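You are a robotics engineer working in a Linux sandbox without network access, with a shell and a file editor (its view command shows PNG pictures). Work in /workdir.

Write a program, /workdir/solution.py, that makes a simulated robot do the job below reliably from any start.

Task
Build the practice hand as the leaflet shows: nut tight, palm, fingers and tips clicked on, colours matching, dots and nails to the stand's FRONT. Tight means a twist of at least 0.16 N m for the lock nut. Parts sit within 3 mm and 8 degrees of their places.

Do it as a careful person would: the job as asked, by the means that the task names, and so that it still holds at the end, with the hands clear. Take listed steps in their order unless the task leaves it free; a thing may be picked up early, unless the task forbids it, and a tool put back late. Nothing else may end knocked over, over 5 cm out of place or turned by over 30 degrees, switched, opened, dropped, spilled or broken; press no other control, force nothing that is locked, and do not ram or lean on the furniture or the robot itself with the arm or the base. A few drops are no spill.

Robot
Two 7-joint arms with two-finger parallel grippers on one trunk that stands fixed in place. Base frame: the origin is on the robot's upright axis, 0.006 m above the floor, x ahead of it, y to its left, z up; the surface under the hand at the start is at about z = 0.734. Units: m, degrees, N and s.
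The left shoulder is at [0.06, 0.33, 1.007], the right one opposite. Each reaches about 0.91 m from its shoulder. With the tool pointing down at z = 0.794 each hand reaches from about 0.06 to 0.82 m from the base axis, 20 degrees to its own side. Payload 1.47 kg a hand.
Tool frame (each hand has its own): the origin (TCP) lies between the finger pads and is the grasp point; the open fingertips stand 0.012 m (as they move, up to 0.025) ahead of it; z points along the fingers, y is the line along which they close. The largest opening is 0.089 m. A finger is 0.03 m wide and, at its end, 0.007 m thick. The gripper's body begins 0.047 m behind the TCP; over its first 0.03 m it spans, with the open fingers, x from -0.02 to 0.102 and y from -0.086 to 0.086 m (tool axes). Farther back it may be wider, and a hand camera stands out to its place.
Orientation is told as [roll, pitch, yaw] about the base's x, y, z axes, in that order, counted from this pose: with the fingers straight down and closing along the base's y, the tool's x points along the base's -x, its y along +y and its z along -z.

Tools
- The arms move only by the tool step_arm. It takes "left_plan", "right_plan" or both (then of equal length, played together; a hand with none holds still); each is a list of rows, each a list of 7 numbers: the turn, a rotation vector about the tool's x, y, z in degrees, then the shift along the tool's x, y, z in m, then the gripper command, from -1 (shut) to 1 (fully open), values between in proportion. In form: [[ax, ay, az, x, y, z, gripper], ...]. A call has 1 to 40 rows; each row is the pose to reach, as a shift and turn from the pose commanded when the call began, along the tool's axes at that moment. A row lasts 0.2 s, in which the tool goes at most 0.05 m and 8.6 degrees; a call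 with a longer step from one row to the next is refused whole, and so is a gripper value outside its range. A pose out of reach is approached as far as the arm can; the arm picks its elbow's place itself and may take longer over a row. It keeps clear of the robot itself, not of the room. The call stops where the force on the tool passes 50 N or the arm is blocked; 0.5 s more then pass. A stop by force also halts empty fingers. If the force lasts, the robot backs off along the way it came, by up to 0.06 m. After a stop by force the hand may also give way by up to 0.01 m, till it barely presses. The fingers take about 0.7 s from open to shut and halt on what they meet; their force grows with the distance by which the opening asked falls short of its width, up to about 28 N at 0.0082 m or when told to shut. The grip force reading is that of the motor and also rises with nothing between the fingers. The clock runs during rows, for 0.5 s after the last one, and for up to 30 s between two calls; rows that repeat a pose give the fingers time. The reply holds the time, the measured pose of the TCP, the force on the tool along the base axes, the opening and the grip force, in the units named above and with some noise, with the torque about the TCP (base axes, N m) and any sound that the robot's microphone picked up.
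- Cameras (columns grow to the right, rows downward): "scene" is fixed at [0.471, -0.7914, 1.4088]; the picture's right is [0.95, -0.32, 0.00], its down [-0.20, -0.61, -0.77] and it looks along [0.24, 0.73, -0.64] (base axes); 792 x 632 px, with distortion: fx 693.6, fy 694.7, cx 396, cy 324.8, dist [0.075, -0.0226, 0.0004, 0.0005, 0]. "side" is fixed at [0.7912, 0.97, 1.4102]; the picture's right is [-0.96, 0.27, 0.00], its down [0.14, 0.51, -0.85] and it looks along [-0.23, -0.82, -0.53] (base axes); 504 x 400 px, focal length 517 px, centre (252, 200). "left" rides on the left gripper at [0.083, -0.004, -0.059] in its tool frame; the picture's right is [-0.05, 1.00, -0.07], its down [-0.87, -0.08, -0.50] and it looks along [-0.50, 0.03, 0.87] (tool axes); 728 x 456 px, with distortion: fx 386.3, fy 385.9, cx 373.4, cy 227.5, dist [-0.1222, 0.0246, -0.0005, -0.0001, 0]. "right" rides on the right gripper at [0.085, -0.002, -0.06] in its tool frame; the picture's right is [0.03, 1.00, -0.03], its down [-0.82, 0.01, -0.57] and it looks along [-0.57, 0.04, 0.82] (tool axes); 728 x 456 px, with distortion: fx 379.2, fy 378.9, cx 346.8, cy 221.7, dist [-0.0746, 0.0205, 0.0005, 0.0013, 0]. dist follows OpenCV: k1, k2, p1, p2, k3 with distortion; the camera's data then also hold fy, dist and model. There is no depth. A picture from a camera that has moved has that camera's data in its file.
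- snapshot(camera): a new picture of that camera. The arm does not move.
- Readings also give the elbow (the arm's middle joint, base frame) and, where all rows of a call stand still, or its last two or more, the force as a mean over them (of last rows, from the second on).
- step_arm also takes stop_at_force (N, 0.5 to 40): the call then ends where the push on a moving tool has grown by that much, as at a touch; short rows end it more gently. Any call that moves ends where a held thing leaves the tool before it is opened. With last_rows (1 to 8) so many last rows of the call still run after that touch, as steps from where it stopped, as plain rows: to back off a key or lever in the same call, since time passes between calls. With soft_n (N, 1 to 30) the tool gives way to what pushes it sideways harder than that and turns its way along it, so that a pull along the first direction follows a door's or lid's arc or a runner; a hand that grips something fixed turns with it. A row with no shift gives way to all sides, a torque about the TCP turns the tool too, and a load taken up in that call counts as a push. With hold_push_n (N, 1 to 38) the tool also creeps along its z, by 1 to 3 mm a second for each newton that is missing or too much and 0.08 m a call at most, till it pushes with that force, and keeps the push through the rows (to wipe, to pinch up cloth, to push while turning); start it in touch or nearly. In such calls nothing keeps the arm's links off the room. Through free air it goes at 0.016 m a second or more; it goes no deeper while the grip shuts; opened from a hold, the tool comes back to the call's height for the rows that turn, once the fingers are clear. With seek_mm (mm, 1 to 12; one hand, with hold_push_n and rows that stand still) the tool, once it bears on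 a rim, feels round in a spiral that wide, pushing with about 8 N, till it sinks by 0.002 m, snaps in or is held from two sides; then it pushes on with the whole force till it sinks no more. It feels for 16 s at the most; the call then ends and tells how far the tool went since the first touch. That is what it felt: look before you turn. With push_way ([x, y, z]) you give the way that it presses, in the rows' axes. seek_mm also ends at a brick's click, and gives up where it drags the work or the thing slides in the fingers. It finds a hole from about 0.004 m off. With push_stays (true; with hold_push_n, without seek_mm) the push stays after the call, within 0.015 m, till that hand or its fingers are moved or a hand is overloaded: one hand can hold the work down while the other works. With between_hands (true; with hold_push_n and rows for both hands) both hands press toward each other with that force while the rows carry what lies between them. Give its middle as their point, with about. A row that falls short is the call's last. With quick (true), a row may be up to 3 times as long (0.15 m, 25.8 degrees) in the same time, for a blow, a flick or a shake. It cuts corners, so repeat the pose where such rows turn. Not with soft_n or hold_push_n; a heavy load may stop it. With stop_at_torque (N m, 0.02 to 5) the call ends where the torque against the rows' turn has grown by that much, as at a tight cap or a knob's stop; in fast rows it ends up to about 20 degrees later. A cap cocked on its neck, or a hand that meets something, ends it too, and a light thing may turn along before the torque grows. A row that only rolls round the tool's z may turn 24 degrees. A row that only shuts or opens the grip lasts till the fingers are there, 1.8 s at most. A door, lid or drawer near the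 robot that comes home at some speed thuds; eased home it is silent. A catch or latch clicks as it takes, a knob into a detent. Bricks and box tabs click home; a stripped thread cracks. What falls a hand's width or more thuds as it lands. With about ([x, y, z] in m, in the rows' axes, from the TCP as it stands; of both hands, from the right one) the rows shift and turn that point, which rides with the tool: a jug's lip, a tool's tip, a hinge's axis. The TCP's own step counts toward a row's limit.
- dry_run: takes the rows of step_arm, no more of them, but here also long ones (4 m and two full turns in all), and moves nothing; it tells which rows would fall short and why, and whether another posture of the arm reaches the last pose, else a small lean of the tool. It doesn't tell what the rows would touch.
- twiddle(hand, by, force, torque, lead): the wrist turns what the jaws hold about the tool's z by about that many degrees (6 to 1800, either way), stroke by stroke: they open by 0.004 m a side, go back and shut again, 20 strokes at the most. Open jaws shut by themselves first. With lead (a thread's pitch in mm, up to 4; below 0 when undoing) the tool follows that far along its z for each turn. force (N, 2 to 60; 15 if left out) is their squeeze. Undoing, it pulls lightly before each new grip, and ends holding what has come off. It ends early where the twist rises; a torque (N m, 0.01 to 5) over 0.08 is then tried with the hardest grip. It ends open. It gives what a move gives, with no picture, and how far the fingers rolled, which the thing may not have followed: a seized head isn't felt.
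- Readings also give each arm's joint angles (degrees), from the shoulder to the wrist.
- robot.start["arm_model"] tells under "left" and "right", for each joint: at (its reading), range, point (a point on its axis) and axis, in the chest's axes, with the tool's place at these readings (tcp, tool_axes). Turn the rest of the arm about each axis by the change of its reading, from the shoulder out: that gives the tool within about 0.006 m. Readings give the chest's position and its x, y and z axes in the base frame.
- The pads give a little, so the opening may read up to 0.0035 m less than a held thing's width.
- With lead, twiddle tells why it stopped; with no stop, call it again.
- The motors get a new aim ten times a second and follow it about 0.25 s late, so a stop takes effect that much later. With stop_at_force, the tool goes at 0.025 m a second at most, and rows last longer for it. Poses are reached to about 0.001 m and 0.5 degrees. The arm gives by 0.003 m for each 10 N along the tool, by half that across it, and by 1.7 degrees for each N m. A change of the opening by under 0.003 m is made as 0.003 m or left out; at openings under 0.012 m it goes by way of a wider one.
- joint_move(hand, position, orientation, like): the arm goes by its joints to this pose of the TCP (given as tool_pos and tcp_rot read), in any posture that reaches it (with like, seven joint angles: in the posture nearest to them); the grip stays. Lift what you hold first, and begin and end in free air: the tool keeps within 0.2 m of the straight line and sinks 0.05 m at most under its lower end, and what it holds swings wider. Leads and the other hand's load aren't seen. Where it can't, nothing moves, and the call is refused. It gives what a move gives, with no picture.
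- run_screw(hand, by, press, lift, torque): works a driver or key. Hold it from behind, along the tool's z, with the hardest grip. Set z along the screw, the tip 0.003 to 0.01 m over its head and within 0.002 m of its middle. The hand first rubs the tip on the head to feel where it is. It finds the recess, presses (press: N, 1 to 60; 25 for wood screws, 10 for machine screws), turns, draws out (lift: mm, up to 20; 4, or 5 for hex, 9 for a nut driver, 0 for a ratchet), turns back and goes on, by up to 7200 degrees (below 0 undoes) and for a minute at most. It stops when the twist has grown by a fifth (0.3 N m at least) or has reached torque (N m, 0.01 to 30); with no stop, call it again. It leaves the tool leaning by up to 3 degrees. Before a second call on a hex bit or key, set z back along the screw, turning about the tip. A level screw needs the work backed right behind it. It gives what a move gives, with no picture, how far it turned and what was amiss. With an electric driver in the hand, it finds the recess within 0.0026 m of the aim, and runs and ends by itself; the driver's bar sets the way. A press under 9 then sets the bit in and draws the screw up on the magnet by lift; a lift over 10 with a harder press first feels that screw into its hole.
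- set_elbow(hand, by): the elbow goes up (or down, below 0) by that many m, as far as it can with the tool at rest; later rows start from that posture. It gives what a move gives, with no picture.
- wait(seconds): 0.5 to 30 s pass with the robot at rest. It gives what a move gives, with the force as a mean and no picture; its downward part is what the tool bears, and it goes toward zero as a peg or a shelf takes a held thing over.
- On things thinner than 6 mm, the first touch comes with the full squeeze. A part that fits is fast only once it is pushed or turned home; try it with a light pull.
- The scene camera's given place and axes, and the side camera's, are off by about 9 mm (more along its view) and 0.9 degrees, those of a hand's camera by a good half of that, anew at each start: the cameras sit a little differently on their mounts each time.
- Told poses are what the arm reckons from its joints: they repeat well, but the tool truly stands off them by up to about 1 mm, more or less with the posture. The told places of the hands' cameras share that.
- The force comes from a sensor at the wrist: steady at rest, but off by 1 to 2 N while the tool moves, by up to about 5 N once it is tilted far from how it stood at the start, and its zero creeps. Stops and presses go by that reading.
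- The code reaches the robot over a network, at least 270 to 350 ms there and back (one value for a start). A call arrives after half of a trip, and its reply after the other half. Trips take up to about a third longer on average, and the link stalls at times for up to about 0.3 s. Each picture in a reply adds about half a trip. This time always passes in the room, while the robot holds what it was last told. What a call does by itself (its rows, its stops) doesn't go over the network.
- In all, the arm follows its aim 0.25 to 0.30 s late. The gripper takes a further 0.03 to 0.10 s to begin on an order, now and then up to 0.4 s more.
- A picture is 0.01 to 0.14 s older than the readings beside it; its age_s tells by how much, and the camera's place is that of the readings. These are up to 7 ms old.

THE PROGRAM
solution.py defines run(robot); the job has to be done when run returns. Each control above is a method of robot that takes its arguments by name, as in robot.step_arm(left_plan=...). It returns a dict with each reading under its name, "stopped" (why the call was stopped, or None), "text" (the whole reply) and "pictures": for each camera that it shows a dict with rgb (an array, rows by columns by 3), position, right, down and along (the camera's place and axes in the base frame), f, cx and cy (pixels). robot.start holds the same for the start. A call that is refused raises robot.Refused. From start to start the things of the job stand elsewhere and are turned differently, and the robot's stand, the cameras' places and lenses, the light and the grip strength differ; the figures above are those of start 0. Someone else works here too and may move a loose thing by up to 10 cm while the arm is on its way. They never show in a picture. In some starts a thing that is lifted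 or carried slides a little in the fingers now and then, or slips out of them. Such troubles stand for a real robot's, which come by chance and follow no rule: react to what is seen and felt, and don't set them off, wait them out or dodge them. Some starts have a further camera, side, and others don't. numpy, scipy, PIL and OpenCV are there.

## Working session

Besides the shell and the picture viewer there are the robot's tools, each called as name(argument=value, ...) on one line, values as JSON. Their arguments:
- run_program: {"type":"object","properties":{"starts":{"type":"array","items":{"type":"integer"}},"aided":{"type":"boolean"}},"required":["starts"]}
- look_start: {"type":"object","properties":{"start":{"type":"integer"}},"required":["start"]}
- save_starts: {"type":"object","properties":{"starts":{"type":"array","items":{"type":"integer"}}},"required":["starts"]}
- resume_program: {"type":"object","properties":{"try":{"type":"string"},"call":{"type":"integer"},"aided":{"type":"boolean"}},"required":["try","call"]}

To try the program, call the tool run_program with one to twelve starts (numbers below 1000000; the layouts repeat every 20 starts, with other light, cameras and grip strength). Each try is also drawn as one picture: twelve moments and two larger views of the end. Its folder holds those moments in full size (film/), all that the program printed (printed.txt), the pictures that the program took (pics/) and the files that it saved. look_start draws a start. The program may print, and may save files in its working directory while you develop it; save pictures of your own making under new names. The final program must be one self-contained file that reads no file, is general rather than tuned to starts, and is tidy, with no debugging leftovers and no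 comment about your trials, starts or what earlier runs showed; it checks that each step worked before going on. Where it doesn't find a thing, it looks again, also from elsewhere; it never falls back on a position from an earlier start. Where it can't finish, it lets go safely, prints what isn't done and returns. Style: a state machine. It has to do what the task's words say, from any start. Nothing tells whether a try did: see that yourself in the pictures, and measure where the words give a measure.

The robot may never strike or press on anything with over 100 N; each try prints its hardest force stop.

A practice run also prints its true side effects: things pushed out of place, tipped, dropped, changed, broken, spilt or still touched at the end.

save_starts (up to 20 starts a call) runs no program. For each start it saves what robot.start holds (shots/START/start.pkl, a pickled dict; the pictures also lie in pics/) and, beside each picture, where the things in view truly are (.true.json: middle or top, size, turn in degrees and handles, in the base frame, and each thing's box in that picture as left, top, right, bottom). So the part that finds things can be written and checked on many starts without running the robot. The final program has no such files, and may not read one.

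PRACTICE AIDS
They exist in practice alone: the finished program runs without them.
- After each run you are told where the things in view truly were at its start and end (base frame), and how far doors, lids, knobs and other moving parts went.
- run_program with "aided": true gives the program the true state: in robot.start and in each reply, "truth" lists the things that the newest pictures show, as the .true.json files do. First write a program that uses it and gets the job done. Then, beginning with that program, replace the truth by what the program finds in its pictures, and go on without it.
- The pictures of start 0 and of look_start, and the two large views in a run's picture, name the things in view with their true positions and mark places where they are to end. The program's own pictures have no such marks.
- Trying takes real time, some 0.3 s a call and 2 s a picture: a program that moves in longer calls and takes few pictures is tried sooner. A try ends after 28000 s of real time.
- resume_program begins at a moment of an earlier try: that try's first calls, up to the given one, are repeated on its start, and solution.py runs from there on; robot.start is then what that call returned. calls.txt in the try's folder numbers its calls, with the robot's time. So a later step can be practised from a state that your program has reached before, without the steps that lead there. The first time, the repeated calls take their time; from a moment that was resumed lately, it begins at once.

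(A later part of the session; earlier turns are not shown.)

View /workdir/v/m.png

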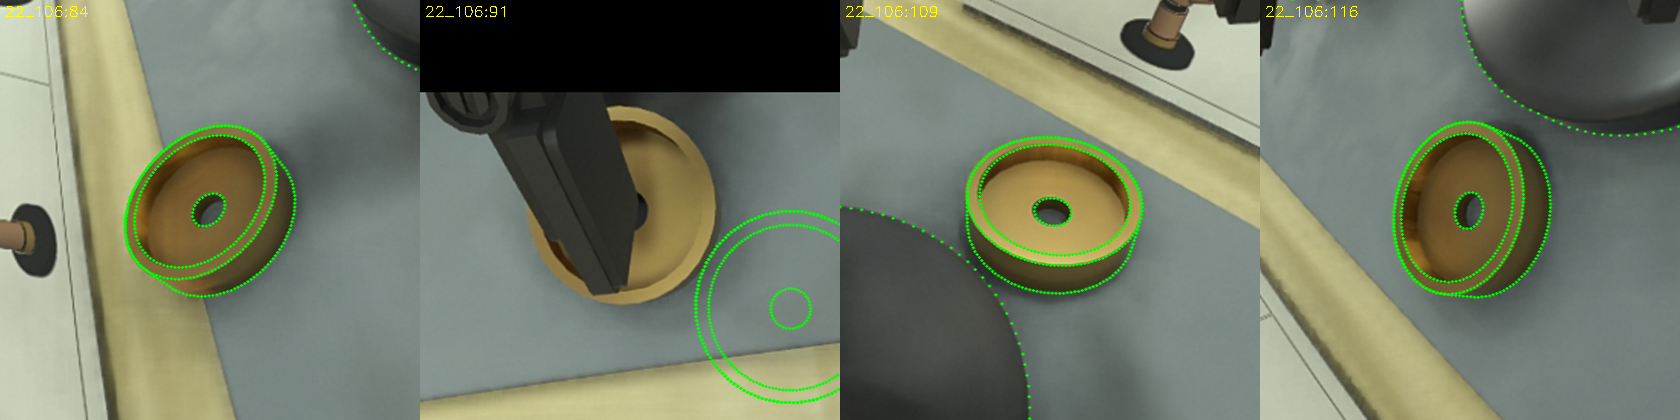

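```bash
cd /workdir && ls && wc -l src/*.py && cat dev/build.sh dev/logger.py dev/full.py dev/resume.py dev/L.sh
```

```text
__pycache__
dev
pics
runs
shots
solution.py
src
src_bak1
start0
v
   127 src/a_geometry.py
   156 src/b_solids.py
   145 src/c_parts.py
   228 src/d_arm.py
   104 src/e_view.py
    94 src/f_fit.py
   109 src/g_calibrate.py
    63 src/h_bench.py
   202 src/i_mover.py
    81 src/j_find.py
   224 src/k_parts_find.py
   112 src/l_grasp.py
   199 src/m_planner.py
   233 src/n_eyes.py
   292 src/o_hands.py
   126 src/p_job.py
  2495 total
#!/bin/bash
# usage: build.sh [extra dev files appended after src]
cd /workdir; cat src/*.py "$@" > solution.py; python -m py_compile solution.py && wc -l solution.py

# ---- dev logging
import pickle as _pk, time as _tm, traceback as _tb
import threading as _th, os as _os
def _bark():
    print('WATCHDOG', file=_L, flush=True); import faulthandler; faulthandler.dump_traceback(_L); _os._exit(3)
def watchdog(s):
    t = _th.Timer(s, _bark); t.daemon = True; t.start()
_L = open('log.txt', 'w'); _S = dict(n=0, views=0, truth={}); _C = open('calls.pkl', 'wb')
np.set_printoptions(precision=1, suppress=True, linewidth=200)
def LOG(*a): print(*a, file=_L, flush=True)
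_NAMES = {'collar': 'wrist collar', 'sleeve': 'wrist sleeve', 'nut': 'lock nut', 'palm': 'practice palm'}
for _d in DIGITS:
    _NAMES[_d.name + ' finger'] = 'practice thumb' if _d.name == 'thumb' else f'practice {_d.name} finger'; _NAMES[_d.name + ' tip'] = f'{_d.colour} nail fingertip'
def _call(self, control, _f=Rig.call, **a):
    _S['n'] += 1
    try: r = _f(self, control, **a)
    except Trouble as e: LOG(_S['n'], 'REFUSED', e, 'like' in a and (self.joints(a['hand']).round().tolist(), np.round(a['like']).tolist())); raise
    for t in r.get('truth') or []: _S['truth'][t['name']] = t
    if control != 'snapshot': _pk.dump((_S['n'], control, a, {k: x for k, x in r.items() if k not in ('pictures', 'truth')}), _C); _C.flush()
    if control == 'snapshot': _S['pic'] = r['pictures'][a['camera']]; return r
    if control == 'wait' and a['seconds'] == 0.5: return r
    h = a.get('hand') or ('left' if 'left_plan' in a else 'right')
    opts = {k: (np.round(v, 2).tolist() if isinstance(v, (list, float)) else v) for k, v in a.items() if k not in ('hand', 'position', 'orientation', 'like', 'left_plan', 'right_plan', 'push_way', 'about')}
    extra = {k: v for k, v in r.items() if not k.startswith(('left', 'right', 'chest', 'stopped ', 'stops so')) and k not in ('text', 'pictures', 'truth', 'time_s') and v}
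    if 'stopped' in extra: extra['stopped'] = extra['stopped'].split('; the commanded')[0].replace('the force on the tool changed by as much as was asked', 'touch').replace('stopped in ', '').replace(f' ({h} hand)', '')
    if control == 'joint_move' and abs(self.joints(h) - a['like']).max() > 8: extra['differs'] = (self.joints(h) - a['like']).round()
    LOG(f"  {_S['n']} t{r['time_s']:.0f} {control[:5]} {h[0]}", self.tool(h)[:3, 3], 'F', self.force(h), f"Tz{r[h + '_torque'][2]:.2f} w{self.opening(h):.1f}", opts or '', extra or '')
    return r
Rig.call = _call
def _snap(self, hand, _f=Cameras.snap):
    v = _f(self, hand); v.id = _S['n']; m = _S['mover']
    rec = dict(pic=dict(_S['pic'], rgb=cv2.imencode('.png', v.rgb)[1]), hand=hand, joints=v.joints, pose=v.pose, tool=v.tool, grey=v.grey.copy(), truth=dict(_S['truth']),
               tools={h: self.rig.tool(h) for h in HANDS}, openings={h: self.rig.opening(h) for h in HANDS}, board=m.bench.board,
               stand=m.bench.stand, greys={h: g.copy() for h, g in self.greys.items()}, parts=[(p.pose, int(p.stage)) for p in m.bench.parts], holds={h: x and (x.part.name, x.pose, x.width) for h, x in m.holds.items()},
               mounts=dict(self.mounts), zeros={h: self.rig.arms[h].zeros for h in HANDS}, reading={k: x for k, x in self.rig.reading.items() if k not in ('pictures', 'text', 'truth')})
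    _pk.dump(rec, open(f"v{v.id:04d}.pkl", 'wb')); LOG(f'  {v.id} snap {hand}')
    return v
Cameras.snap = _snap
def _minit(self, *a, _f=Mover.__init__):
    _f(self, *a); _S['mover'] = self; _pk.dump(self.rig.robot.start, open('start.pkl', 'wb'))
Mover.__init__ = _minit
def TRUE(part, T):
    t = _S['truth'].get(_NAMES[part.name])
    if T is None: return 'None'
    s = f"{apply(T, part.shape.middle)} tilt {angle_between(T[:3, 2], Z):.1f} yaw {heading(T[:3, 0]):.1f}"
    return s + (f" | err {apply(T, part.shape.middle) - np.array(t['centre']) * 1e3} true tilt {t['tilt']} yaw {t['yaw']}" if t else '')
def _trace(cls, name, after=None):
    f = getattr(cls, name)
    def g(self, *a, **k):
        t = _tm.process_time()
        if not after: LOG(name, *[x.name if isinstance(x, Part) else x for x in a if isinstance(x, (str, Part))])
        r = f(self, *a, **k)
        if after: LOG(f'{name} ({_tm.process_time() - t:.0f}s)', after(self, r, *a))
        return r
    setattr(cls, name, g)
def _mv(m):
    G = m.grasp.pose
    return f"{m.hand} merit {m.grasp.merit:.2f} th{angle_between(G[:3,2],-Z)*np.sign(G[2,0]+1e-9):.0f} ph{wrap(heading(G[:3,1])-90):.0f} w{m.grasp.width:.1f} cost {m.cost:.1f} to {m.goal.pose[:3, 3]}"
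_trace(Planner, 'plan', lambda s, r: f"{s.part.name}: {_mv(r.move)} seats={r.seats} " + (_mv(r.takeover) if r.takeover else ''))
_trace(Eyes, 'inspect', lambda s, r, p: f"{p.name} {TRUE(p, p.pose)}")
_trace(Eyes, 'confirm', lambda s, r, p, h: f"{p.name} q{_S['q']:.2f} {TRUE(p, p.pose)}")
_trace(Eyes, 'sight_held', lambda s, r, h, *a: f"q{r:.2f} {TRUE(s.mover.holds[h].part, s.rig.tool(h) @ s.mover.holds[h].pose)} inhand {s.mover.holds[h].pose[:3, 3]}")
def _aim(s, r, hs):
    h = hs[0]; _S['aim'] = r @ s.mover.holds[h].pose
    return f"{len(hs)} {r[:3, 3]} move {(_S['aim'] - s.mover.held_pose(h))[:3, 3]} turn {turn_of(r @ inv(s.rig.tool(h)))}"
_trace(Eyes, 'aim', _aim)
def _standerr(s):
    t = _S['truth'].get('practice hand stand'); T = s.bench.stand
    return f"{T[:2, 3]} {heading(T[:3, 0]):.1f} true {np.array(t['centre'][:2]) * 1e3} {t['yaw']}" if t else ''
def support(*a, _f=support):
    r = _f(*a); _S['sup'] = _S.get('sup', [])[-2:] + [round(float(r), 2)]; return r
_trace(Eyes, 'track', lambda s, r, *a: f"s{_S['sup']} {_standerr(s)}")
_trace(Hands, 'slide_on', lambda s, r, h, g, k: f"{s.mover.holds[h].part.name} k{k} {r} off {(s.mover.held_pose(h) - _S['aim'])[:3, 3]}")
_trace(Hands, 'bear', lambda s, r, h, f, p: f"{f} load {s.load(h)} turned {turn_of(pose(s.rig.tool(h)[:3, :3] @ s.axes.T))}" + (f" off {(s.mover.held_pose(h) - _S['aim'])[:3, 3]}" if s.mover.holds[h] else '') + ' CLICK' * s.rig.clicks)
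_trace(Hands, 'stroke', lambda s, r, *a: f"{r:.2f}")
def _release(self, h, _f=Hands.release):
    p = self.mover.holds[h].part
    LOG('release', p.name, *([f"clicks {self.rig.clicks} off", (self.mover.held_pose(h) - _S['aim'])[:3, 3]] if p.stage > 1 and 'aim' in _S else [])); return _f(self, h)
Hands.release = _release
def _state(name):
    f = getattr(Job, name)
    def g(self):
        try: return f(self)
        except Trouble as e: LOG(f"!! {name} [{self.part.name}] n{_S['n']}:", e); raise
        except Exception: LOG('!! CRASH', _tb.format_exc()); raise
    setattr(Job, name, g)
for _s in list(State)[:-1]: _state(_s.name.lower())
_trace(Eyes, 'survey', lambda s, r, *a: f"board {s.bench.board[:3, 3]} {heading(s.bench.board[:3, 0]):.1f} missing {[p.name for p in s.bench.parts if p.pose is None]}")
_trace(Eyes, 'search', lambda s, r, p: f"{p.name} {TRUE(p, p.pose)}")
_trace(Eyes, 'on_seat', lambda s, r, p, v: f"{p.name} q{r[0]:.2f} {(inv(s.bench.seat(p)) @ r[1])[:3, 3]} {turn_of(inv(s.bench.seat(p)) @ r[1])} SEAT {TRUE(p, s.bench.seat(p))}")
for _n in ('press', 'withdraw', 'tighten', 'pick', 'set_down', 'hand_over', 'put_on'): _trace(Hands, _n)
def _match(self, *a, _f=Eyes.match):
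    _S['q'] = _f(self, *a); return _S['q']
Eyes.match = _match


watchdog(7500)


# ---- dev resume
class _Proxy:
    def __init__(s, robot, start): s._r, s.start = robot, start
    def __getattr__(s, k): return getattr(s._r, k)
def resumed(robot, run, k):
    d = '/workdir/runs/%03d_start%s' % (int(run.split('_')[0]), run.split('_')[1])
    r = _pk.load(open(f'{d}/v{k:04d}.pkl', 'rb'))
    job = Job(_Proxy(robot, _pk.load(open(d + '/start.pkl', 'rb')))); rig = job.mover.rig
    rig.reading = robot.start; job.bench.board = r['board']; job.bench.stand = r.get('stand', r['board']); job.eyes.cameras.mounts = r['mounts']; K = {p.name: p for p in job.bench.parts}
    for h in HANDS:
        rig.arms[h].zeros = r['zeros'][h]; x = r['holds'][h]; job.mover.holds[h] = x and Hold(K[x[0]], *x[1:])
        rig.asked[h] = 0 if x else rig.opening(h); rig.commanded[h] = rig.told(h)
        job.eyes.cameras.greys[h][:] = r['greys'][h] if 'greys' in r else r['grey']
    for p, (T, f) in zip(job.bench.parts, r['parts']): p.pose, p.stage = T, Stage(min(f, 3))
    job.bench.surveyed = True; _S['truth'] = r['truth']; _S['n'] = k
    return job, K
#!/bin/bash
# L.sh 14_3 : compact log
IFS=_ read a b <<< "$1"; f=$(printf "/workdir/runs/%03d_start%s/log.txt" $a $b)
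awk '/^  [0-9]/{n=$1} {print (/^  /?"":n" ") $0}' $f | sed -E 's/ \([0-9]s\)//; s/ +/ /g; s/\[ /[/g; s/ \]/]/g; s/ true tilt / T /; s/ tilt / /; s/ yaw /,/g; s/stop_at_force/sf/; s/'"'"'//g; s/ finger/F/g; s/ tip/T/g'
```

```bash
cd /workdir && cat src/p_job.py src/o_hands.py
```

```text
# ---------------------------------------------------------------- the job

MOST_SETBACKS = 15
PLACE_TOLERANCE, TURN_TOLERANCE = 3, 8


class State(Enum):
    CHOOSE = auto()
    SURVEY = auto()
    LOCATE = auto()
    PICK = auto()
    SET_DOWN = auto()
    HAND_OVER = auto()
    PUT_ON = auto()
    FASTEN = auto()
    CHECK = auto()
    RECOVER = auto()
    FINISH = auto()
    DONE = auto()


class Job:
    """The state machine. Each state is a method of its name that returns the next state, or raises Trouble."""

    def __init__(self, robot):
        self.bench = Bench(make_kit())
        self.mover = Mover(Rig(robot), self.bench)
        self.eyes = Eyes(self.mover)
        self.hands = Hands(self.eyes)
        self.part, self.plan, self.move, self.onlookers = None, None, None, ()
        self.done = set()

    def run(self):
        state = State.CHOOSE
        while state is not State.DONE:
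            try:
                state = getattr(self, state.name.lower())()
            except (Trouble, ValueError, cv2.error) as trouble:
                print(f"{state.name.lower()}: {trouble}")
                self.part.setbacks += 1
                state = State.RECOVER if self.part.setbacks < MOST_SETBACKS + 3 else State.FINISH

    def choose(self):
        self.part = next((part for part in self.bench.parts if part.stage < Stage.CHECKED), None)
        if self.part is None or self.part.setbacks >= MOST_SETBACKS:
            return State.FINISH
        return State.LOCATE if self.bench.surveyed else State.SURVEY

    def survey(self):
        self.eyes.survey(DICE.uniform(-50, 50, 3) * [1, 1, 0] * min(self.part.setbacks, 1))
        self.bench.surveyed = True
        return State.CHOOSE

    def locate(self):
        part, self.onlookers = self.part, ()
        if part.pose is None and part.last_seen is not None:
            self.eyes.search(part)
        if part.pose is None:
            part.setbacks += 1
            return State.SURVEY
        if part.stage is Stage.LOOSE:
            self.eyes.inspect(part)
            return State.PICK
        self.eyes.review(part)
        return State.FASTEN if part.stage is Stage.MOUNTED else State.CHECK

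    def pick(self):
        self.plan = Planner(self.mover, self.part).plan()
        self.move = self.plan.move
        self.hands.pick(self.part, self.move)
        return State.PUT_ON if self.plan.seats else State.HAND_OVER if self.plan.takeover else State.SET_DOWN

    def set_down(self):
        self.hands.set_down(self.move.hand, self.move.goal)
        self.part.moves += 1
        self.part.setbacks += self.part.moves > 2
        return State.CHOOSE

    def hand_over(self):
        self.hands.hand_over(self.plan)
        self.move = self.plan.takeover
        return State.PUT_ON

    def put_on(self):
        self.onlookers = self.hands.put_on(self.move.hand, self.move.goal)
        return State.FASTEN if self.part.shape is NUT else State.CHECK

    def fasten(self):
        self.onlookers = ()
        if self.part.shape is NUT:
            self.hands.tighten(self.part)
        elif self.part.shape.keyed:
            self.hands.press(self.part)
        self.part.fastenings += 1
        return State.CHECK

    def check(self):
        """A part that is not fast, or is seen off its seat, is fastened again. If that doesn't help, it is named at the end."""
        part = self.part
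        distance, angle = self.eyes.review(part, self.onlookers)
        if part.fast and distance < PLACE_TOLERANCE and angle < TURN_TOLERANCE:
            self.done.add(part)
        elif part.fastenings < 2:
            return State.FASTEN
        part.pose, part.stage = self.bench.seat(part), Stage.CHECKED
        return State.CHOOSE

    def recover(self):
        if self.bench.board is not None:
            for hand in sorted(HANDS, key=lambda hand: self.mover.holds[hand] is not None):
                self.hands.withdraw(hand)
        return State.CHOOSE

    def finish(self):
        for step, hand in itertools.product((self.hands.let_go, self.mover.park), HANDS):
            try:
                step(hand)
            except Trouble as trouble:
                print(f"finish: {trouble}")
        left = [part.name for part in self.bench.parts if part not in self.done]
        print("Not done: " + ", ".join(left) if left else "The practice hand is built.")
        return State.DONE


def run(robot):
    Job(robot).run()
# ---------------------------------------------------------------- handling

TOUCH = 5.0
PUSHES = (6, 11, 16, 21, 26, 31, 36, 40, 42, 42)
# The pushes under which a tip is rocked in each grip, and down to which height over its seat.
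ROCKINGS = (((11, 14, 14, 14, 14), 2.5), ((14, 16, 18, 21, 24), -2), ((18, 22, 26), -3), ((20, 25, 30), -4))
NAIL_LEAN = 3  # a jaw that bears on the nail tilts a tip backward by about this much
TIGHT = 0.27  # N m; well over the 0.16 that is asked for


class Hands:
    """Picks parts up, sets them down and puts them on."""

    def __init__(self, eyes):
        self.eyes, self.mover, self.rig, self.bench = eyes, eyes.mover, eyes.rig, eyes.bench
        self.unloaded, self.axes = np.zeros(3), TOOL_DOWN

    def feel_to(self, hand, *goals, pace=5.0, force=TOUCH):
        """Moves on till the last goal or a touch. Returns how far short of the goal the tool is."""
        self.rig.glide(hand, *goals, pace=pace, stop_at_force=force)
        self.mover.check_hold(hand)
        return apart(self.rig.tool(hand), goals[-1])[0]

    def to_height(self, hand, height, **options):
        tool = self.rig.tool(hand)
        return self.feel_to(hand, shift((height - tool[2, 3]) * Z) @ tool, **options)

    def tare(self, hand):
        self.unloaded, self.axes, self.rig.clicks = self.rig.force(hand), self.rig.tool(hand)[:3, :3], 0

    def load(self, hand):
        return self.rig.force(hand) - self.unloaded

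    def bear(self, hand, push, part):
        """Bears down on a part's seat with a force, a little toward the rod so that the stand doesn't rock."""
        inward = (self.bench.stand - self.bench.seat(part))[:3, 3] * [1, 1, 0] / 450
        self.rig.lean(hand, self.load(hand) + push * (inward - Z), self.axes)
        self.mover.check_hold(hand)

    def relax(self, hand):
        self.rig.glide(hand, self.rig.tool(hand), pace=8)
        self.mover.check_hold(hand)

    def close_on(self, hand, part, T, grasp):
        """Goes in from before a part, which has the pose T, and grips it. The opening tells how far the jaws turned it."""
        goal = T @ grasp.pose
        before = goal @ shift((8 - grasp.back) * Z)
        if self.feel_to(hand, before, goal @ shift(-4 * Z)) < 3 and self.feel_to(hand, goal, pace=1.5) < 3:
            self.tare(hand)
            self.rig.jaws(hand, 0)
        width = self.rig.opening(hand)
        ways = (turn(yaw * T[2, :3]) @ grasp.pose[:3, 1] for yaw in sorted(range(-80, 81, 5), key=abs))
        across = next((way for way in ways if 0.92 * np.ptp(grasp.body @ way) - 3.5 < width), None)
        if across is None or width > grasp.width + 2:
            self.rig.jaws(hand, grasp.width + PICK_SPARE)
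            self.feel_to(hand, before)
            raise Trouble(f"the jaws missed the {part.name}")
        tool = self.rig.tool(hand)
        held = inv(tool) @ T @ about(rot(0, -NAIL_LEAN * part.is_tip * across[1] ** 2), part.shape.middle)
        held = about(turn_onto(T[:3, :3] @ across @ tool[:3, :3], Y), apply(held, grasp.body.mean(0))) @ held
        held[1, 3] -= midway(apply(held, grasp.body))[1]
        self.mover.holds[hand], part.pose, part.stage = Hold(part, held, width), None, Stage.LOOSE

    def take(self, part, move):
        self.mover.park(OTHER[move.hand])
        self.rig.jaws(move.hand, move.grasp.width + PICK_SPARE)
        self.mover.travel(move.hand, move.posture)
        self.eyes.confirm(part, move.hand)
        self.close_on(move.hand, part, part.pose, move.grasp)

    def pick(self, part, move):
        self.take(part, move)
        self.to_height(move.hand, self.rig.tool(move.hand)[2, 3] + LIFT, force=20)
        self.eyes.sight_held(move.hand)

    def release(self, hand):
        """Lets go of a part and backs off. Returns the part's pose."""
        hold, tool = self.mover.holds[hand], self.rig.tool(hand)
        corners = apply(hold.pose, hold.part.shape.corners)
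        self.rig.jaws(hand, hold.width + RELEASE_SPARE + 1)
        self.mover.holds[hand] = None
        self.feel_to(hand, tool @ shift((corners[:, 2].min() - fingertip(hold.width) - 18) * Z), force=10)
        return tool @ hold.pose

    def carry_over(self, hand, site):
        """Brings a part above a site."""
        goal = site.pose @ inv(self.mover.holds[hand].pose)
        posture = self.mover.posture(hand, shift(site.rise * Z) @ goal, goal)[0]
        if posture is None:
            raise Trouble("the part has turned in the jaws")
        self.mover.travel(hand, posture)
        self.eyes.sight_held(hand)

    def set_down(self, hand, site):
        part = self.mover.holds[hand].part
        self.carry_over(hand, site)
        goal = self.mover.tool_for(hand, site.pose, True)
        if self.feel_to(hand, shift(25 * Z) @ goal, shift(4 * Z) @ goal) < 3:
            self.feel_to(hand, shift(-2.5 * Z) @ goal, pace=0.6, force=2.5)
        part.pose = self.release(hand)
        self.to_height(hand, goal[2, 3] + 2 * LIFT, force=10)

    def withdraw(self, hand):
        """Lifts a hand clear of the work, and lays down what it holds."""
        hold, tool = self.mover.holds[hand], self.rig.tool(hand)
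        near_stand = norm((tool - self.bench.stand)[:2, 3]) < 130
        height = self.bench.summit() + 90 if near_stand and hold else self.bench.board[2, 3] + 130
        if tool[2, 3] < height - 5:
            self.to_height(hand, height, force=10)
        if hold:
            self.mover.park(OTHER[hand])
            self.set_down(hand, resting_site(self.mover, hand))

    def let_go(self, hand):
        """Lowers what a hand still holds till it touches, and leaves it there."""
        if self.mover.holds[hand]:
            self.to_height(hand, self.bench.board[2, 3], pace=2)
            self.release(hand)
            self.withdraw(hand)

    def hand_over(self, plan):
        giver, taker, grasp = plan.move.hand, plan.takeover.hand, plan.takeover.grasp
        hold = self.mover.holds[giver]
        self.mover.travel(giver, plan.meeting)
        self.rig.jaws(taker, grasp.width + 2 * PICK_SPARE)
        self.mover.travel(taker, plan.takeover.posture)
        self.mover.check_hold(giver)
        self.eyes.sight_held(giver, [self.eyes.snap(hand) for hand in HANDS])
        self.close_on(taker, hold.part, self.mover.held_pose(giver), grasp)
        self.release(giver)
        self.mover.park(giver)
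        self.mover.check_hold(taker)

    def put_on(self, hand, site):
        """Puts the part in a hand on its peg or rod. Returns the hands whose cameras see it there."""
        part = self.mover.holds[hand].part
        self.carry_over(hand, site)
        goal = self.mover.tool_for(hand, self.bench.seat(part), not part.shape.keyed)
        self.feel_to(hand, shift(site.rise * Z) @ goal, shift((part.travel + 7) * Z) @ goal)
        onlookers = [hand, OTHER[hand]][:1 + self.eyes.watch(OTHER[hand], part)]
        for tries in (0, 1, 7, 16):
            self.mover.check_hold(hand)
            goal = self.eyes.aim(onlookers)
            if apart(goal, self.rig.tool(hand))[1] > 35 or self.feel_to(hand, shift((part.travel + 3) * Z) @ goal, pace=2) > 3:
                raise Trouble(f"the {part.name} can't be lined up in this grip")
            if any(self.slide_on(hand, goal, k) for k in range(tries)):
                self.push_home(hand, goal)
                return onlookers
        raise Trouble(f"the {part.name} doesn't go on")

    def slide_on(self, hand, goal, k):
        """Lowers a part at the k-th point of a spiral round the aim. Where it meets the rim it is lifted again."""
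        hold = self.mover.holds[hand]
        part, seat = hold.part, (goal @ hold.pose)[:3, 3]
        if k:
            aside = rot(2, 137.5 * k) @ [0.7 * np.sqrt(k), 0, part.travel + 2.5]
            self.feel_to(hand, shift(aside) @ about(rot(2, (0, 5, -5)[k % 3] * part.shape.keyed), seat) @ goal, pace=1.5)
        self.tare(hand)
        for push in PUSHES[:6 if part.shape.keyed else 3]:
            if self.load(hand)[2] < 3:
                self.to_height(hand, goal[2, 3] - 2, pace=0.6 if part.shape.keyed else 1.2, force=4)
            self.bear(hand, push, part)
            height = self.rig.tool(hand)[2, 3] - goal[2, 3]
            if height < part.proud:
                return True
            if height > part.travel - 0.8:
                break
        self.relax(hand)
        self.to_height(hand, goal[2, 3] + part.travel + 2.5, pace=1.5, force=15)
        return False

    def push(self, hand, part, lowest):
        """Pushes on a part harder and harder, till it clicks or the hand slides past it. Tells whether it clicked."""
        for push in PUSHES if part.shape.keyed else ():
            if not self.rig.clicks and self.rig.tool(hand)[2, 3] > lowest and push > self.load(hand)[2] + 2:
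                self.bear(hand, push, part)
        if self.load(hand)[2] > 8:
            self.relax(hand)
        return self.rig.clicks > 0

    def rock(self, hand):
        """Rocks the part in a hand round in a narrow cone, which frees it where it binds on its peg."""
        tool, foot = self.rig.tool(hand), apply(self.mover.held_pose(hand), 5 * Z)
        leans = [np.clip(1.5 * min(k, 12 - k), 0, 3) * rot(2, 45 * k) @ X for k in range(1, 15)]
        self.rig.play(hand, [inv(tool) @ about(turn(lean), foot) @ tool for lean in leans])

    def work_down(self, hand, tip, goal):
        """Works a tip down its tight peg. Where the jaws slide past it, they take it anew. Tells whether it clicked."""
        for grip, (pushes, height) in enumerate(ROCKINGS):
            if grip:
                self.rig.jaws(hand, self.mover.holds[hand].width + RELEASE_SPARE)
                self.feel_to(hand, shift(2.5 * Z) @ goal, pace=2)
                self.rig.jaws(hand, 0)
            for push in pushes:
                if not self.rig.clicks and self.rig.tool(hand)[2, 3] > goal[2, 3] + height:
                    self.bear(hand, push, tip)
                if not self.rig.clicks and self.rig.tool(hand)[2, 3] > goal[2, 3] + height:
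                    self.rock(hand)
            if self.push(hand, tip, goal[2, 3] - 2):
                return True
        return False

    def push_home(self, hand, goal):
        """Pushes the part in a hand down on its seat, and lets go of it."""
        part = self.mover.holds[hand].part
        clicked = self.work_down(hand, part, goal) if part.is_tip else self.push(hand, part, goal[2, 3] - 4)
        part.fast = clicked or part.shape in (COLLAR, SLEEVE)
        part.pose, part.stage = self.mover.held_pose(hand) if part.shape is NUT else self.bench.seat(part), Stage.MOUNTED
        self.release(hand)

    def pressings(self, part):
        """Ways to lay the jaws' sides on a part's top: from the front, or from the side and behind the nail for a tip.

        Each is a cost, the hand, its posture above the part, and the tool's pose on it.
        """
        corners = part.shape.solids[0].corners if part.is_tip else part.shape.corners
        crown = apply(part.pose, corners[corners[:, 2] > corners[:, 2].max() - 0.5].mean(0) + 4.5 * part.is_tip * Y)
        inward = 180 * (apply(inv(self.bench.stand), crown)[0] > 0)
        for hand, askew in itertools.product(HANDS, (-15, 0, 15)):
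            R = self.bench.stand[:3, :3] @ frame(downward(inward + askew if part.is_tip else 90, 3), Z)
            touch = pose(R, crown + R @ [16, 0, -17 if part.is_tip else -12])
            posture, cost = self.mover.posture(hand, shift(35 * Z) @ touch, touch)
            yield cost + abs(askew) / 30, hand, posture, touch

    def press(self, part):
        """Presses a part home from above, where the jaws can't slip as a grip can."""
        _, hand, posture, touch = min(self.pressings(part), key=itemgetter(0))
        if posture is None:
            raise Trouble(f"the top of the {part.name} is out of reach")
        self.mover.park(OTHER[hand])
        self.rig.jaws(hand, 17 if part.shape is PALM else 0)
        self.mover.travel(hand, posture)
        if self.feel_to(hand, shift(5 * Z) @ touch) > 3:
            raise Trouble(f"something is over the {part.name}")
        self.tare(hand)
        self.feel_to(hand, shift(-4 * Z) @ touch, pace=0.6, force=4)
        part.fast |= self.push(hand, part, touch[2, 3] - part.proud)
        self.rig.glide(hand, shift(35 * Z) @ touch)

    def strokes(self, seat):
        """Ways to turn the nut at any height: the cost, the hand, its first posture, the tool's first pose and the turn."""
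        for hand, tilt, span in itertools.product(HANDS, (-25, -15, -5, 5, 15, 25), (90, 150)):
            arm, R = self.rig.arms[hand], rot(1, tilt) @ TOOL_DOWN
            low_corner = R @ [-16 * np.sign(R[2, 0]), 0, fingertip(NUT_WIDTH)]
            tool = seat @ pose(R, 3 * Z - low_corner * [0.3, 0, 1])
            middle = min(range(0, 360, 5), key=lambda yaw: arm.stretch(about(rot(2, yaw), seat[:3, 3]) @ tool))
            arc = [about(rot(2, middle + yaw), seat[:3, 3]) @ tool for yaw in np.linspace(span / 2, -span / 2 - 15, 11)]
            posture, cost = self.mover.posture(hand, arc[0] @ shift(-45 * Z), *arc)
            yield cost - span / 20 + max(max(map(arm.stretch, arc)) - 600, 0) / 15, hand, posture, arc[0], span

    def stroke(self, hand, arc, axis):
        """Grips the nut and turns it along an arc. Where it resists, the hand bears down so that the stand stays put,
        and turns on in small steps. Returns the twist that the nut then bears."""
        free = self.rig.torque(hand, axis)[2]
        self.rig.jaws(hand, 0)
        if abs(self.rig.opening(hand) - NUT_WIDTH) > 4:
            raise Trouble("the jaws missed the nut")
        stopped = self.rig.glide(hand, *arc, stop_at_torque=0.3)["stopped"]
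        if stopped or self.rig.torque(hand, axis)[2] - free > 0.12:
            self.rig.lean(hand, -8 * Z, self.rig.tool(hand)[:3, :3])
            for _ in range(10):
                missing = TIGHT + free - self.rig.torque(hand, axis)[2]
                if missing <= 0:
                    break
                tool = self.rig.tool(hand)
                self.rig.play(hand, [inv(tool) @ about(rot(2, -0.4 - 3 * missing), axis) @ tool] * 3)
        return self.rig.torque(hand, axis)[2] - free

    def tighten(self, nut):
        """Screws the nut down stroke by stroke, till it is tight."""
        seat = self.bench.seat(nut)
        _, hand, posture, start, span = min(self.strokes(seat), key=itemgetter(0))
        if posture is None:
            raise Trouble("the nut is out of reach")
        self.mover.park(OTHER[hand])
        self.rig.jaws(hand, NUT_WIDTH + PICK_SPARE)
        self.mover.travel(hand, posture)
        if self.feel_to(hand, start) > 3:
            raise Trouble("the jaws don't get round the nut")
        arc = [about(rot(2, -a), seat[:3, 3]) @ shift(-PITCH * a / 360 * Z) @ start for a in np.arange(0, span + 1, 7.5)]
        for _ in range(3200 // span):
            try:
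                twist = self.stroke(hand, arc, seat[:3, 3])
            finally:
                self.rig.jaws(hand, NUT_WIDTH + 8)
            if twist >= TIGHT:
                break
            self.rig.glide(hand, *arc[np.argmin([apart(T, self.rig.tool(hand))[1] for T in arc])::-1])
        self.feel_to(hand, self.rig.tool(hand) @ shift(-45 * Z), force=10)
        nut.pose, nut.fast = seat, twist >= TIGHT
```

```bash
cd /workdir && cat src/a_geometry.py src/b_solids.py src/c_parts.py
```

```text
"""Builds the practice hand: collar, sleeve, lock nut, palm, five fingers, five tips.

The parts are found by fitting their shapes to the hand cameras' pictures, grasps are planned
against what was seen, and each step is checked before the next begins.
Lengths are in mm and angles in degrees; a pose is a 4 x 4 matrix.
"""
import itertools
from contextlib import suppress
from copy import copy
from dataclasses import dataclass
from enum import Enum, IntEnum, auto
from functools import cached_property, lru_cache
from operator import itemgetter

import cv2
import numpy as np
from scipy import ndimage
from scipy.optimize import least_squares, linear_sum_assignment
from scipy.sparse import csr_matrix
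from scipy.sparse.csgraph import dijkstra
from scipy.spatial import ConvexHull
from scipy.spatial.distance import cdist
from scipy.spatial.transform import Rotation

X, Y, Z = np.eye(3)
WORLD = np.eye(4)
HANDS = ("left", "right")
DICE = np.random.default_rng()
OTHER = {"left": "right", "right": "left"}


# ---------------------------------------------------------------- geometry

def norm(v):
    return np.linalg.norm(v, axis=-1)


def unit(v):
    v = np.asarray(v, float)
    return v / np.maximum(norm(v), 1e-12)[..., None]


def midway(values):
    return (values.min(0) + values.max(0)) / 2


def wrap(angle):
    return (angle + 180) % 360 - 180


def heading(v):
    return np.degrees(np.arctan2(v[1], v[0]))


def angle_between(a, b):
    return np.degrees(np.arccos(np.clip(unit(a) @ unit(b), -1, 1)))


def rot(axis, angle):
    """Rotation matrices about the x (0), y (1) or z (2) axis."""
    a = np.radians(np.asarray(angle, float))
    i, j = (axis + 1) % 3, (axis + 2) % 3
    R = np.zeros(a.shape + (3, 3))
    R[..., axis, axis] = 1
    R[..., i, i] = R[..., j, j] = np.cos(a)
    R[..., j, i] = np.sin(a)
    R[..., i, j] = -R[..., j, i]
    return R


def turn(vector):
    return Rotation.from_rotvec(vector, degrees=True).as_matrix()


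def turn_of(T):
    return Rotation.from_matrix(T[..., :3, :3]).as_rotvec(degrees=True)


def turn_onto(a, b):
    """The smallest rotation that takes direction a to direction b."""
    return turn(unit(np.cross(a, b)) * angle_between(a, b))


def pose(R=WORLD[:3, :3], p=(0, 0, 0)):
    T = np.zeros(np.shape(R)[:-2] + (4, 4))
    T[..., :3, :3], T[..., :3, 3], T[..., 3, 3] = R, p, 1
    return T


def shift(v):
    return pose(p=v)


def inv(T):
    return pose(T[:3, :3].T, -T[:3, 3] @ T[:3, :3])


def apply(T, points):
    return np.asarray(points) @ T[:3, :3].T + T[:3, 3]


def about(R, point):
    """The rotation R about a point, as a pose."""
    return pose(R, point - R @ point)


def frame(z, x):
    """Axes with the given z, and x as near to the given one as it can be."""
    z = unit(z)
    y = unit(np.cross(z, x))
    return np.stack([np.cross(y, z), y, z], 1)


def is_upright(T):
    return T[2, 2] > 0.9


def apart(A, B):
    """The distance and the angle between two poses."""
    return norm(A[:3, 3] - B[:3, 3]), norm(turn_of(inv(A) @ B))


def blend(A, B, share):
    D = inv(A) @ B
    return A @ pose(turn(turn_of(D) * share), D[:3, 3] * share)


# ---------------------------------------------------------------- shapes

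BEARINGS = rot(2, np.arange(120) * 137.508) @ rot(1, np.degrees(np.arccos(np.linspace(-0.992, 0.992, 120)))) @ Z


def ring(a, b, z, n=24, power=2.0, x=0.0):
    """A level superellipse with half axes a and b."""
    t = np.arange(n) * 2 * np.pi / n
    c, s = np.cos(t), np.sin(t)
    return np.c_[x + a * np.sign(c) * abs(c) ** (2 / power),
                 b * np.sign(s) * abs(s) ** (2 / power), np.full(n, z)]


def box(xs, ys, zs):
    return np.array(list(itertools.product(xs, ys, zs)), float)


class Solid:
    """A convex body of one colour."""

    def __init__(self, colour, *corners):
        self.colour = colour
        self.corners = np.vstack(corners)
        self.middle = midway(self.corners)
        self.radius = norm(self.corners - self.middle).max()

    @cached_property
    def hull(self):
        return ConvexHull(self.corners)

    @cached_property
    def planes(self):
        return np.unique(self.hull.equations.round(5), axis=0)

    def distance(self, points):
        """A lower bound of the points' distance; negative inside."""
        return (points @ self.planes[:, :3].T + self.planes[:, 3]).max(-1)

    def crossed(self, points, eye, margin, behind=False):
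        """Whether the sight lines to the points (with behind: also past them) meet the body."""
        way = unit(eye - points)
        hit = norm(np.cross(self.middle - points, way)) < self.radius + margin
        if hit.any():
            height = points[hit] @ self.planes[:, :3].T + self.planes[:, 3] - margin
            slope = way[hit] @ self.planes[:, :3].T + 1e-9
            t = -height / slope
            enter = np.where(slope < 0, t, -np.inf).max(1)
            leave = np.minimum(np.where(slope > 0, t, np.inf).min(1), norm(eye - points[hit]))
            hit[hit] = leave > (enter if behind else np.maximum(enter, 0))
        return hit

    def surface(self, spacing):
        """Points spread over the surface, and their normals."""
        a, b, c = self.corners[self.hull.simplices].transpose(1, 0, 2)
        area = np.cumsum(norm(np.cross(b - a, c - a)) / 2)
        k = np.arange(int(area[-1] / spacing ** 2) + 12) + 0.5
        face = np.searchsorted(area, k / len(k) * area[-1])
        u, v = np.sqrt(k * 0.7548777 % 1)[:, None], (k * 0.5698403 % 1)[:, None]
        points = (1 - u) * a[face] + u * (1 - v) * b[face] + u * v * c[face]
        return points, self.hull.equations[face, :3]


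class Mark:
    """A flat patch on a body (dot, hole, face), seen where the view is steep enough."""

    def __init__(self, colour, corners, normal, steep=0.35):
        self.colour, self.corners, self.normal, self.steep = colour, corners, normal, steep
        self.middle = corners.mean(0)


@dataclass
class Handle:
    """Where a thing may be gripped: points that the pads should cover, how many will do, and the tool's angles.

    The fingertips pass the points by bite. Only what lies from bottom to top comes between the jaws, and they keep
    off the fence. By a weak handle the thing can only hang upright.
    """
    points: np.ndarray
    enough: int
    rolls: np.ndarray
    tilts: np.ndarray
    bite: float = 3
    bottom: float = -np.inf
    top: float = np.inf
    fence: tuple = ()
    weak: bool = False


class Shape:
    """A thing made of solids and marks. Its z runs up from its foot and its front is -y.

    rests lists how it can lie, each as a tilt onto its front after a roll about its own z.
    """

    def __init__(self, solids, marks=(), rests=((0, 0),), handles=(), keyed=True):
        self.solids, self.marks = list(solids), list(marks)
        self.rests, self.handles, self.keyed = rests, handles, keyed
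        self.corners = np.vstack([s.corners for s in self.solids])
        self.middle = midway(self.corners)
        self.radius = norm(self.corners - self.middle).max()
        self.height = self.corners[:, 2].max()

    @cached_property
    def cloud(self):
        return np.vstack([self.corners] + [s.surface(3.5)[0] for s in self.solids])

    @cached_property
    def sketch(self):
        return self.cloud[np.unique((self.cloud / 8).round(), axis=0, return_index=True)[1]]

    @cached_property
    def spots(self):
        """Surface samples by colour: points, normals scaled by area, and from which BEARINGS each is seen."""
        samples = {}
        for solid in self.solids:
            spacing = np.sqrt(solid.hull.area / 90) + 0.6
            points, normals = solid.surface(spacing)
            bare = np.ones(len(points), bool)
            for mark in self.marks:
                if mark.colour != solid.colour:
                    bare &= norm(points - mark.middle) > norm(mark.corners - mark.middle).mean() + 0.8
            samples.setdefault(solid.colour, []).append(np.c_[points, normals * spacing ** 2][bare])
        for mark in self.marks:
            if all(mark.colour != solid.colour for solid in self.solids):
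                points = np.r_[[mark.middle], mark.middle + 0.55 * (mark.corners - mark.middle)]
                area = 2.8 * norm(mark.corners - mark.middle).mean() ** 2 / len(points)
                samples.setdefault(mark.colour, []).append(np.c_[points, np.tile(mark.normal * area, (len(points), 1))])
        spots = {}
        for colour, rows in samples.items():
            points, normals = np.hsplit(np.vstack(rows), 2)
            raised = points + unit(normals) * (1.0 if colour != "hole" else 9.0)
            hidden = [np.any([s.crossed(raised, 1e3 * way, 0) for s in self.solids], 0) for way in BEARINGS]
            spots[colour] = points, normals, ~np.array(hidden)
        return spots

    @lru_cache(maxsize=None)
    def layer(self, bottom, top):
        return self.cloud[(self.cloud[:, 2] >= bottom) & (self.cloud[:, 2] <= top)]

    def distance(self, points, within=30.0):
        """The least distance of the points from the shape, if it is under within."""
        least = within
        for solid in self.solids:
            near = points[norm(points - solid.middle) < solid.radius + least]
            if len(near):
                least = min(least, solid.distance(near).min())
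        return least


def joined(things):
    """One shape made of several, each given with its pose."""
    return Shape([Solid(s.colour, apply(T, s.corners)) for shape, T in things for s in shape.solids],
                 [Mark(m.colour, apply(T, m.corners), T[:3, :3] @ m.normal, m.steep)
                  for shape, T in things for m in shape.marks if shape.keyed and m.colour != "hole"])


# ---------------------------------------------------------------- the kit

BOARD_X, BOARD_Y, BOARD_THICK = (-390, 390), (-130, 150), 8
ROD_TOP, THREAD_TOP, FOOT_TOP, FOOT_RADIUS = 108, 88, 18.5, 61.5
NUT_WIDTH, PITCH = 41.6, 2.0


def peg(x, z, height, a, b, colour="white"):
    return Solid(colour, box((x - a, x + a), (-b, b), (z, z + height - 2)),
                 box((x - a + 0.8, x + a - 0.8), (0.8 - b, b - 0.8), (z + height,)))


def dot(colour, x, y, z, radius):
    return Mark(colour, ring(radius, radius, 0, 12)[:, [0, 2, 1]] + [x, y, z], -Y, 0.3)


def socket(a, b):
    return Mark("hole", box((-a, a), (-b, b), (0,)), -Z, 0.45)


def drum(colour, radius, height):
    return Solid(colour, ring(radius, radius, 0, 32), ring(radius, radius, height, 32))


def bore(top):
    return [Mark("hole", ring(6.2, 6.2, top, 16), Z, 0.55), Mark("hole", ring(6.2, 6.2, 0, 16), -Z, 0.55)]


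def shaft(low, high, enough, step=10):
    return Handle(box((0,), (0,), np.arange(low, high + 1)), enough, np.r_[0:360:step], np.r_[-130:131:step // 2])


def finger_shape(colour, a, length):
    b = 0.93 * a
    body = Solid("skin", ring(a, b, 0), ring(a, b, 0.55 * length), ring(0.92 * a, 0.92 * b, length))
    return Shape([body, peg(0, length, 9, 3.5, 2.25)], [dot(colour, 0, -b - 0.4, 8.2, 3.7), socket(4.35, 2.9)],
                 rests=[(0, 0)] + [(90, roll) for roll in range(0, 360, 90)], handles=[shaft(11, length - 1, 19)])


def tip_shape(colour, a):
    b = 0.92 * a
    body = [ring(s * a, s * b, z) for s, z in ((1, 0), (1, 12), (0.89, 20.2), (0.61, 25), (0.24, 26.9))]
    nail = [ring(0.75 * a * np.sin(t), 1.6 * np.sin(t), 13.5 * np.cos(t), 10) + [0, -0.92 * b, 20]
            for t in np.radians([8, 35, 62, 90, 118, 145, 172])]
    return Shape([Solid("skin", *body), Solid(colour, *nail)], [socket(3.85, 2.6)],
                 rests=[(0, 0), (87, 0)] + [(94, roll) for roll in (70, 135, 180, 225, 290)], handles=[shaft(2, 22, 19)])


@dataclass(frozen=True)
class Digit:
    name: str
    colour: str
    x: float
    z: float
    half_width: float
    length: float


DIGITS = (Digit("thumb", "red", 61, 44, 10.5, 30), Digit("index", "pink", 34.5, 90, 9.0, 46),
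          Digit("middle", "purple", 11.5, 90, 9.25, 55), Digit("ring", "teal", -11.5, 90, 8.85, 49),
          Digit("little", "yellow", -34.5, 90, 8.0, 34))


def palm_shape():
    wrist, *hand = [ring(a, b, z, 28, 3) for a, b, z in (
        (23.9, 17.8, 0), (28.4, 17.5, 19), (41, 16.6, 45), (46.8, 13.8, 77), (45.8, 10.9, 90))]
    ball = [ring(a, b, z, 20, 2, x) for a, b, z, x in (
        (11.9, 14.6, 18.1, 33.3), (21.8, 13.4, 35.4, 49.7), (23.2, 12.2, 44, 50.9))]
    faces = Handle(box((-8, 0, 8), (0,), range(34, 71, 4)), 18, np.r_[0, 180], np.r_[-90:91:10])
    sides = Handle(box((0,), (0,), range(2, 13)), 9, np.r_[70:111:5, 250:291:5], np.r_[-140:141:5],
                   bite=7.5, top=13, fence=tuple(box(range(27, 50, 3), range(-9, 10, 3), (14,))))
    pegs = Handle(box((0,), (0,), range(92, 101)), 18, np.r_[90, 270], np.r_[-80:81:5], bottom=91, weak=True)
    return Shape([Solid("skin", *hand), Solid("skin", wrist, hand[0]), Solid("skin", *ball)]
                 + [peg(d.x, d.z, 12, 4.05, 2.55) for d in DIGITS],
                 [dot(d.colour, min(d.x, 57), -14.3, d.z - 8, 4.3) for d in DIGITS] + [socket(5.3, 3.2)],
                 rests=[(0, 0), (93, 0), (93, 180)], handles=[faces, sides, pegs])


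PALM = palm_shape()
COLLAR = Shape([drum("brass", 28.1, 14)], bore(6) + [Mark("brass", ring(r, r, 14, 32), Z, 0.3) for r in (24.2, 28)],
               rests=[(0, 0), (180, 0)], handles=[shaft(1, 13, 10, 20)], keyed=False)
SLEEVE = Shape([drum("skin", 23.5, 52)], bore(52) + [Mark("skin", ring(23.5, 23.5, 52, 32), Z, 0.3)],
               rests=[(0, 0), (90, 0)], handles=[shaft(10, 51, 22, 20)], keyed=False)
NUT = Shape([drum("black", NUT_WIDTH / 2, 12)], bore(12), handles=[shaft(1, 11, 8, 20)], keyed=False)
STAND = Shape([Solid("black", *[ring(r, r, z, 48) for r, z in ((FOOT_RADIUS, 0), (FOOT_RADIUS, 15), (58, FOOT_TOP))]),
               Solid("steel", ring(5.8, 5.8, 18, 16), ring(5.8, 5.8, THREAD_TOP, 16)),
               peg(0, THREAD_TOP, ROD_TOP - THREAD_TOP, 4.75, 2.65, "steel")])
PINS = Shape([Solid("steel", box((-2.5, 2.5), (-2.5, 2.5), (0, 7)) + [side * x, y, 0])
              for side, y in ((1, -60), (-1, 40)) for x in range(110, 331, 55)])
BOARD = Shape(STAND.solids, [Mark("grey", box(BOARD_X, BOARD_Y, (0,)), Z)])


class Stage(IntEnum):
    LOOSE = auto()
    MOUNTED = auto()
    CHECKED = auto()


@dataclass(eq=False)
class Part:
    """A part of the kit: where it is, and its seat on its parent (on the stand, if it has none).

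    It meets its peg or rod at travel above the seat, and slides on freely to less than proud above it.
    """
    name: str
    shape: Shape
    seat: np.ndarray
    travel: float
    proud: float
    parent: "Part" = None
    pose: np.ndarray = None
    last_seen: np.ndarray = None
    stage: Stage = Stage.LOOSE
    fast: bool = False
    moves: int = 0
    fastenings: int = 0
    setbacks: int = 0

    @property
    def centre(self):
        return apply(self.pose, self.shape.middle)

    @property
    def is_finger(self):
        return self.parent is not None and self.parent.shape is PALM

    @property
    def is_tip(self):
        return self.parent is not None and self.parent.is_finger

    def lose(self):
        self.last_seen, self.pose, self.stage = self.centre, None, Stage.LOOSE


def make_kit():
    """The parts in the leaflet's order."""
    on_rod = [Part(name, shape, shift(z * Z), ROD_TOP - z, proud) for name, shape, z, proud in (
        ("collar", COLLAR, 20, 5), ("sleeve", SLEEVE, 26, 4), ("nut", NUT, 78, 16), ("palm", PALM, 92.2, 9))]
    fingers = [Part(f"{d.name} finger", finger_shape(d.colour, d.half_width, d.length), shift([d.x, 0, d.z]), 12, 7.5, on_rod[-1])
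               for d in DIGITS]
    tips = [Part(f"{d.name} tip", tip_shape(d.colour, 0.92 * d.half_width), shift(d.length * Z), 9, 5.5, finger)
            for d, finger in zip(DIGITS, fingers)]
    return on_rod + fingers + tips
```

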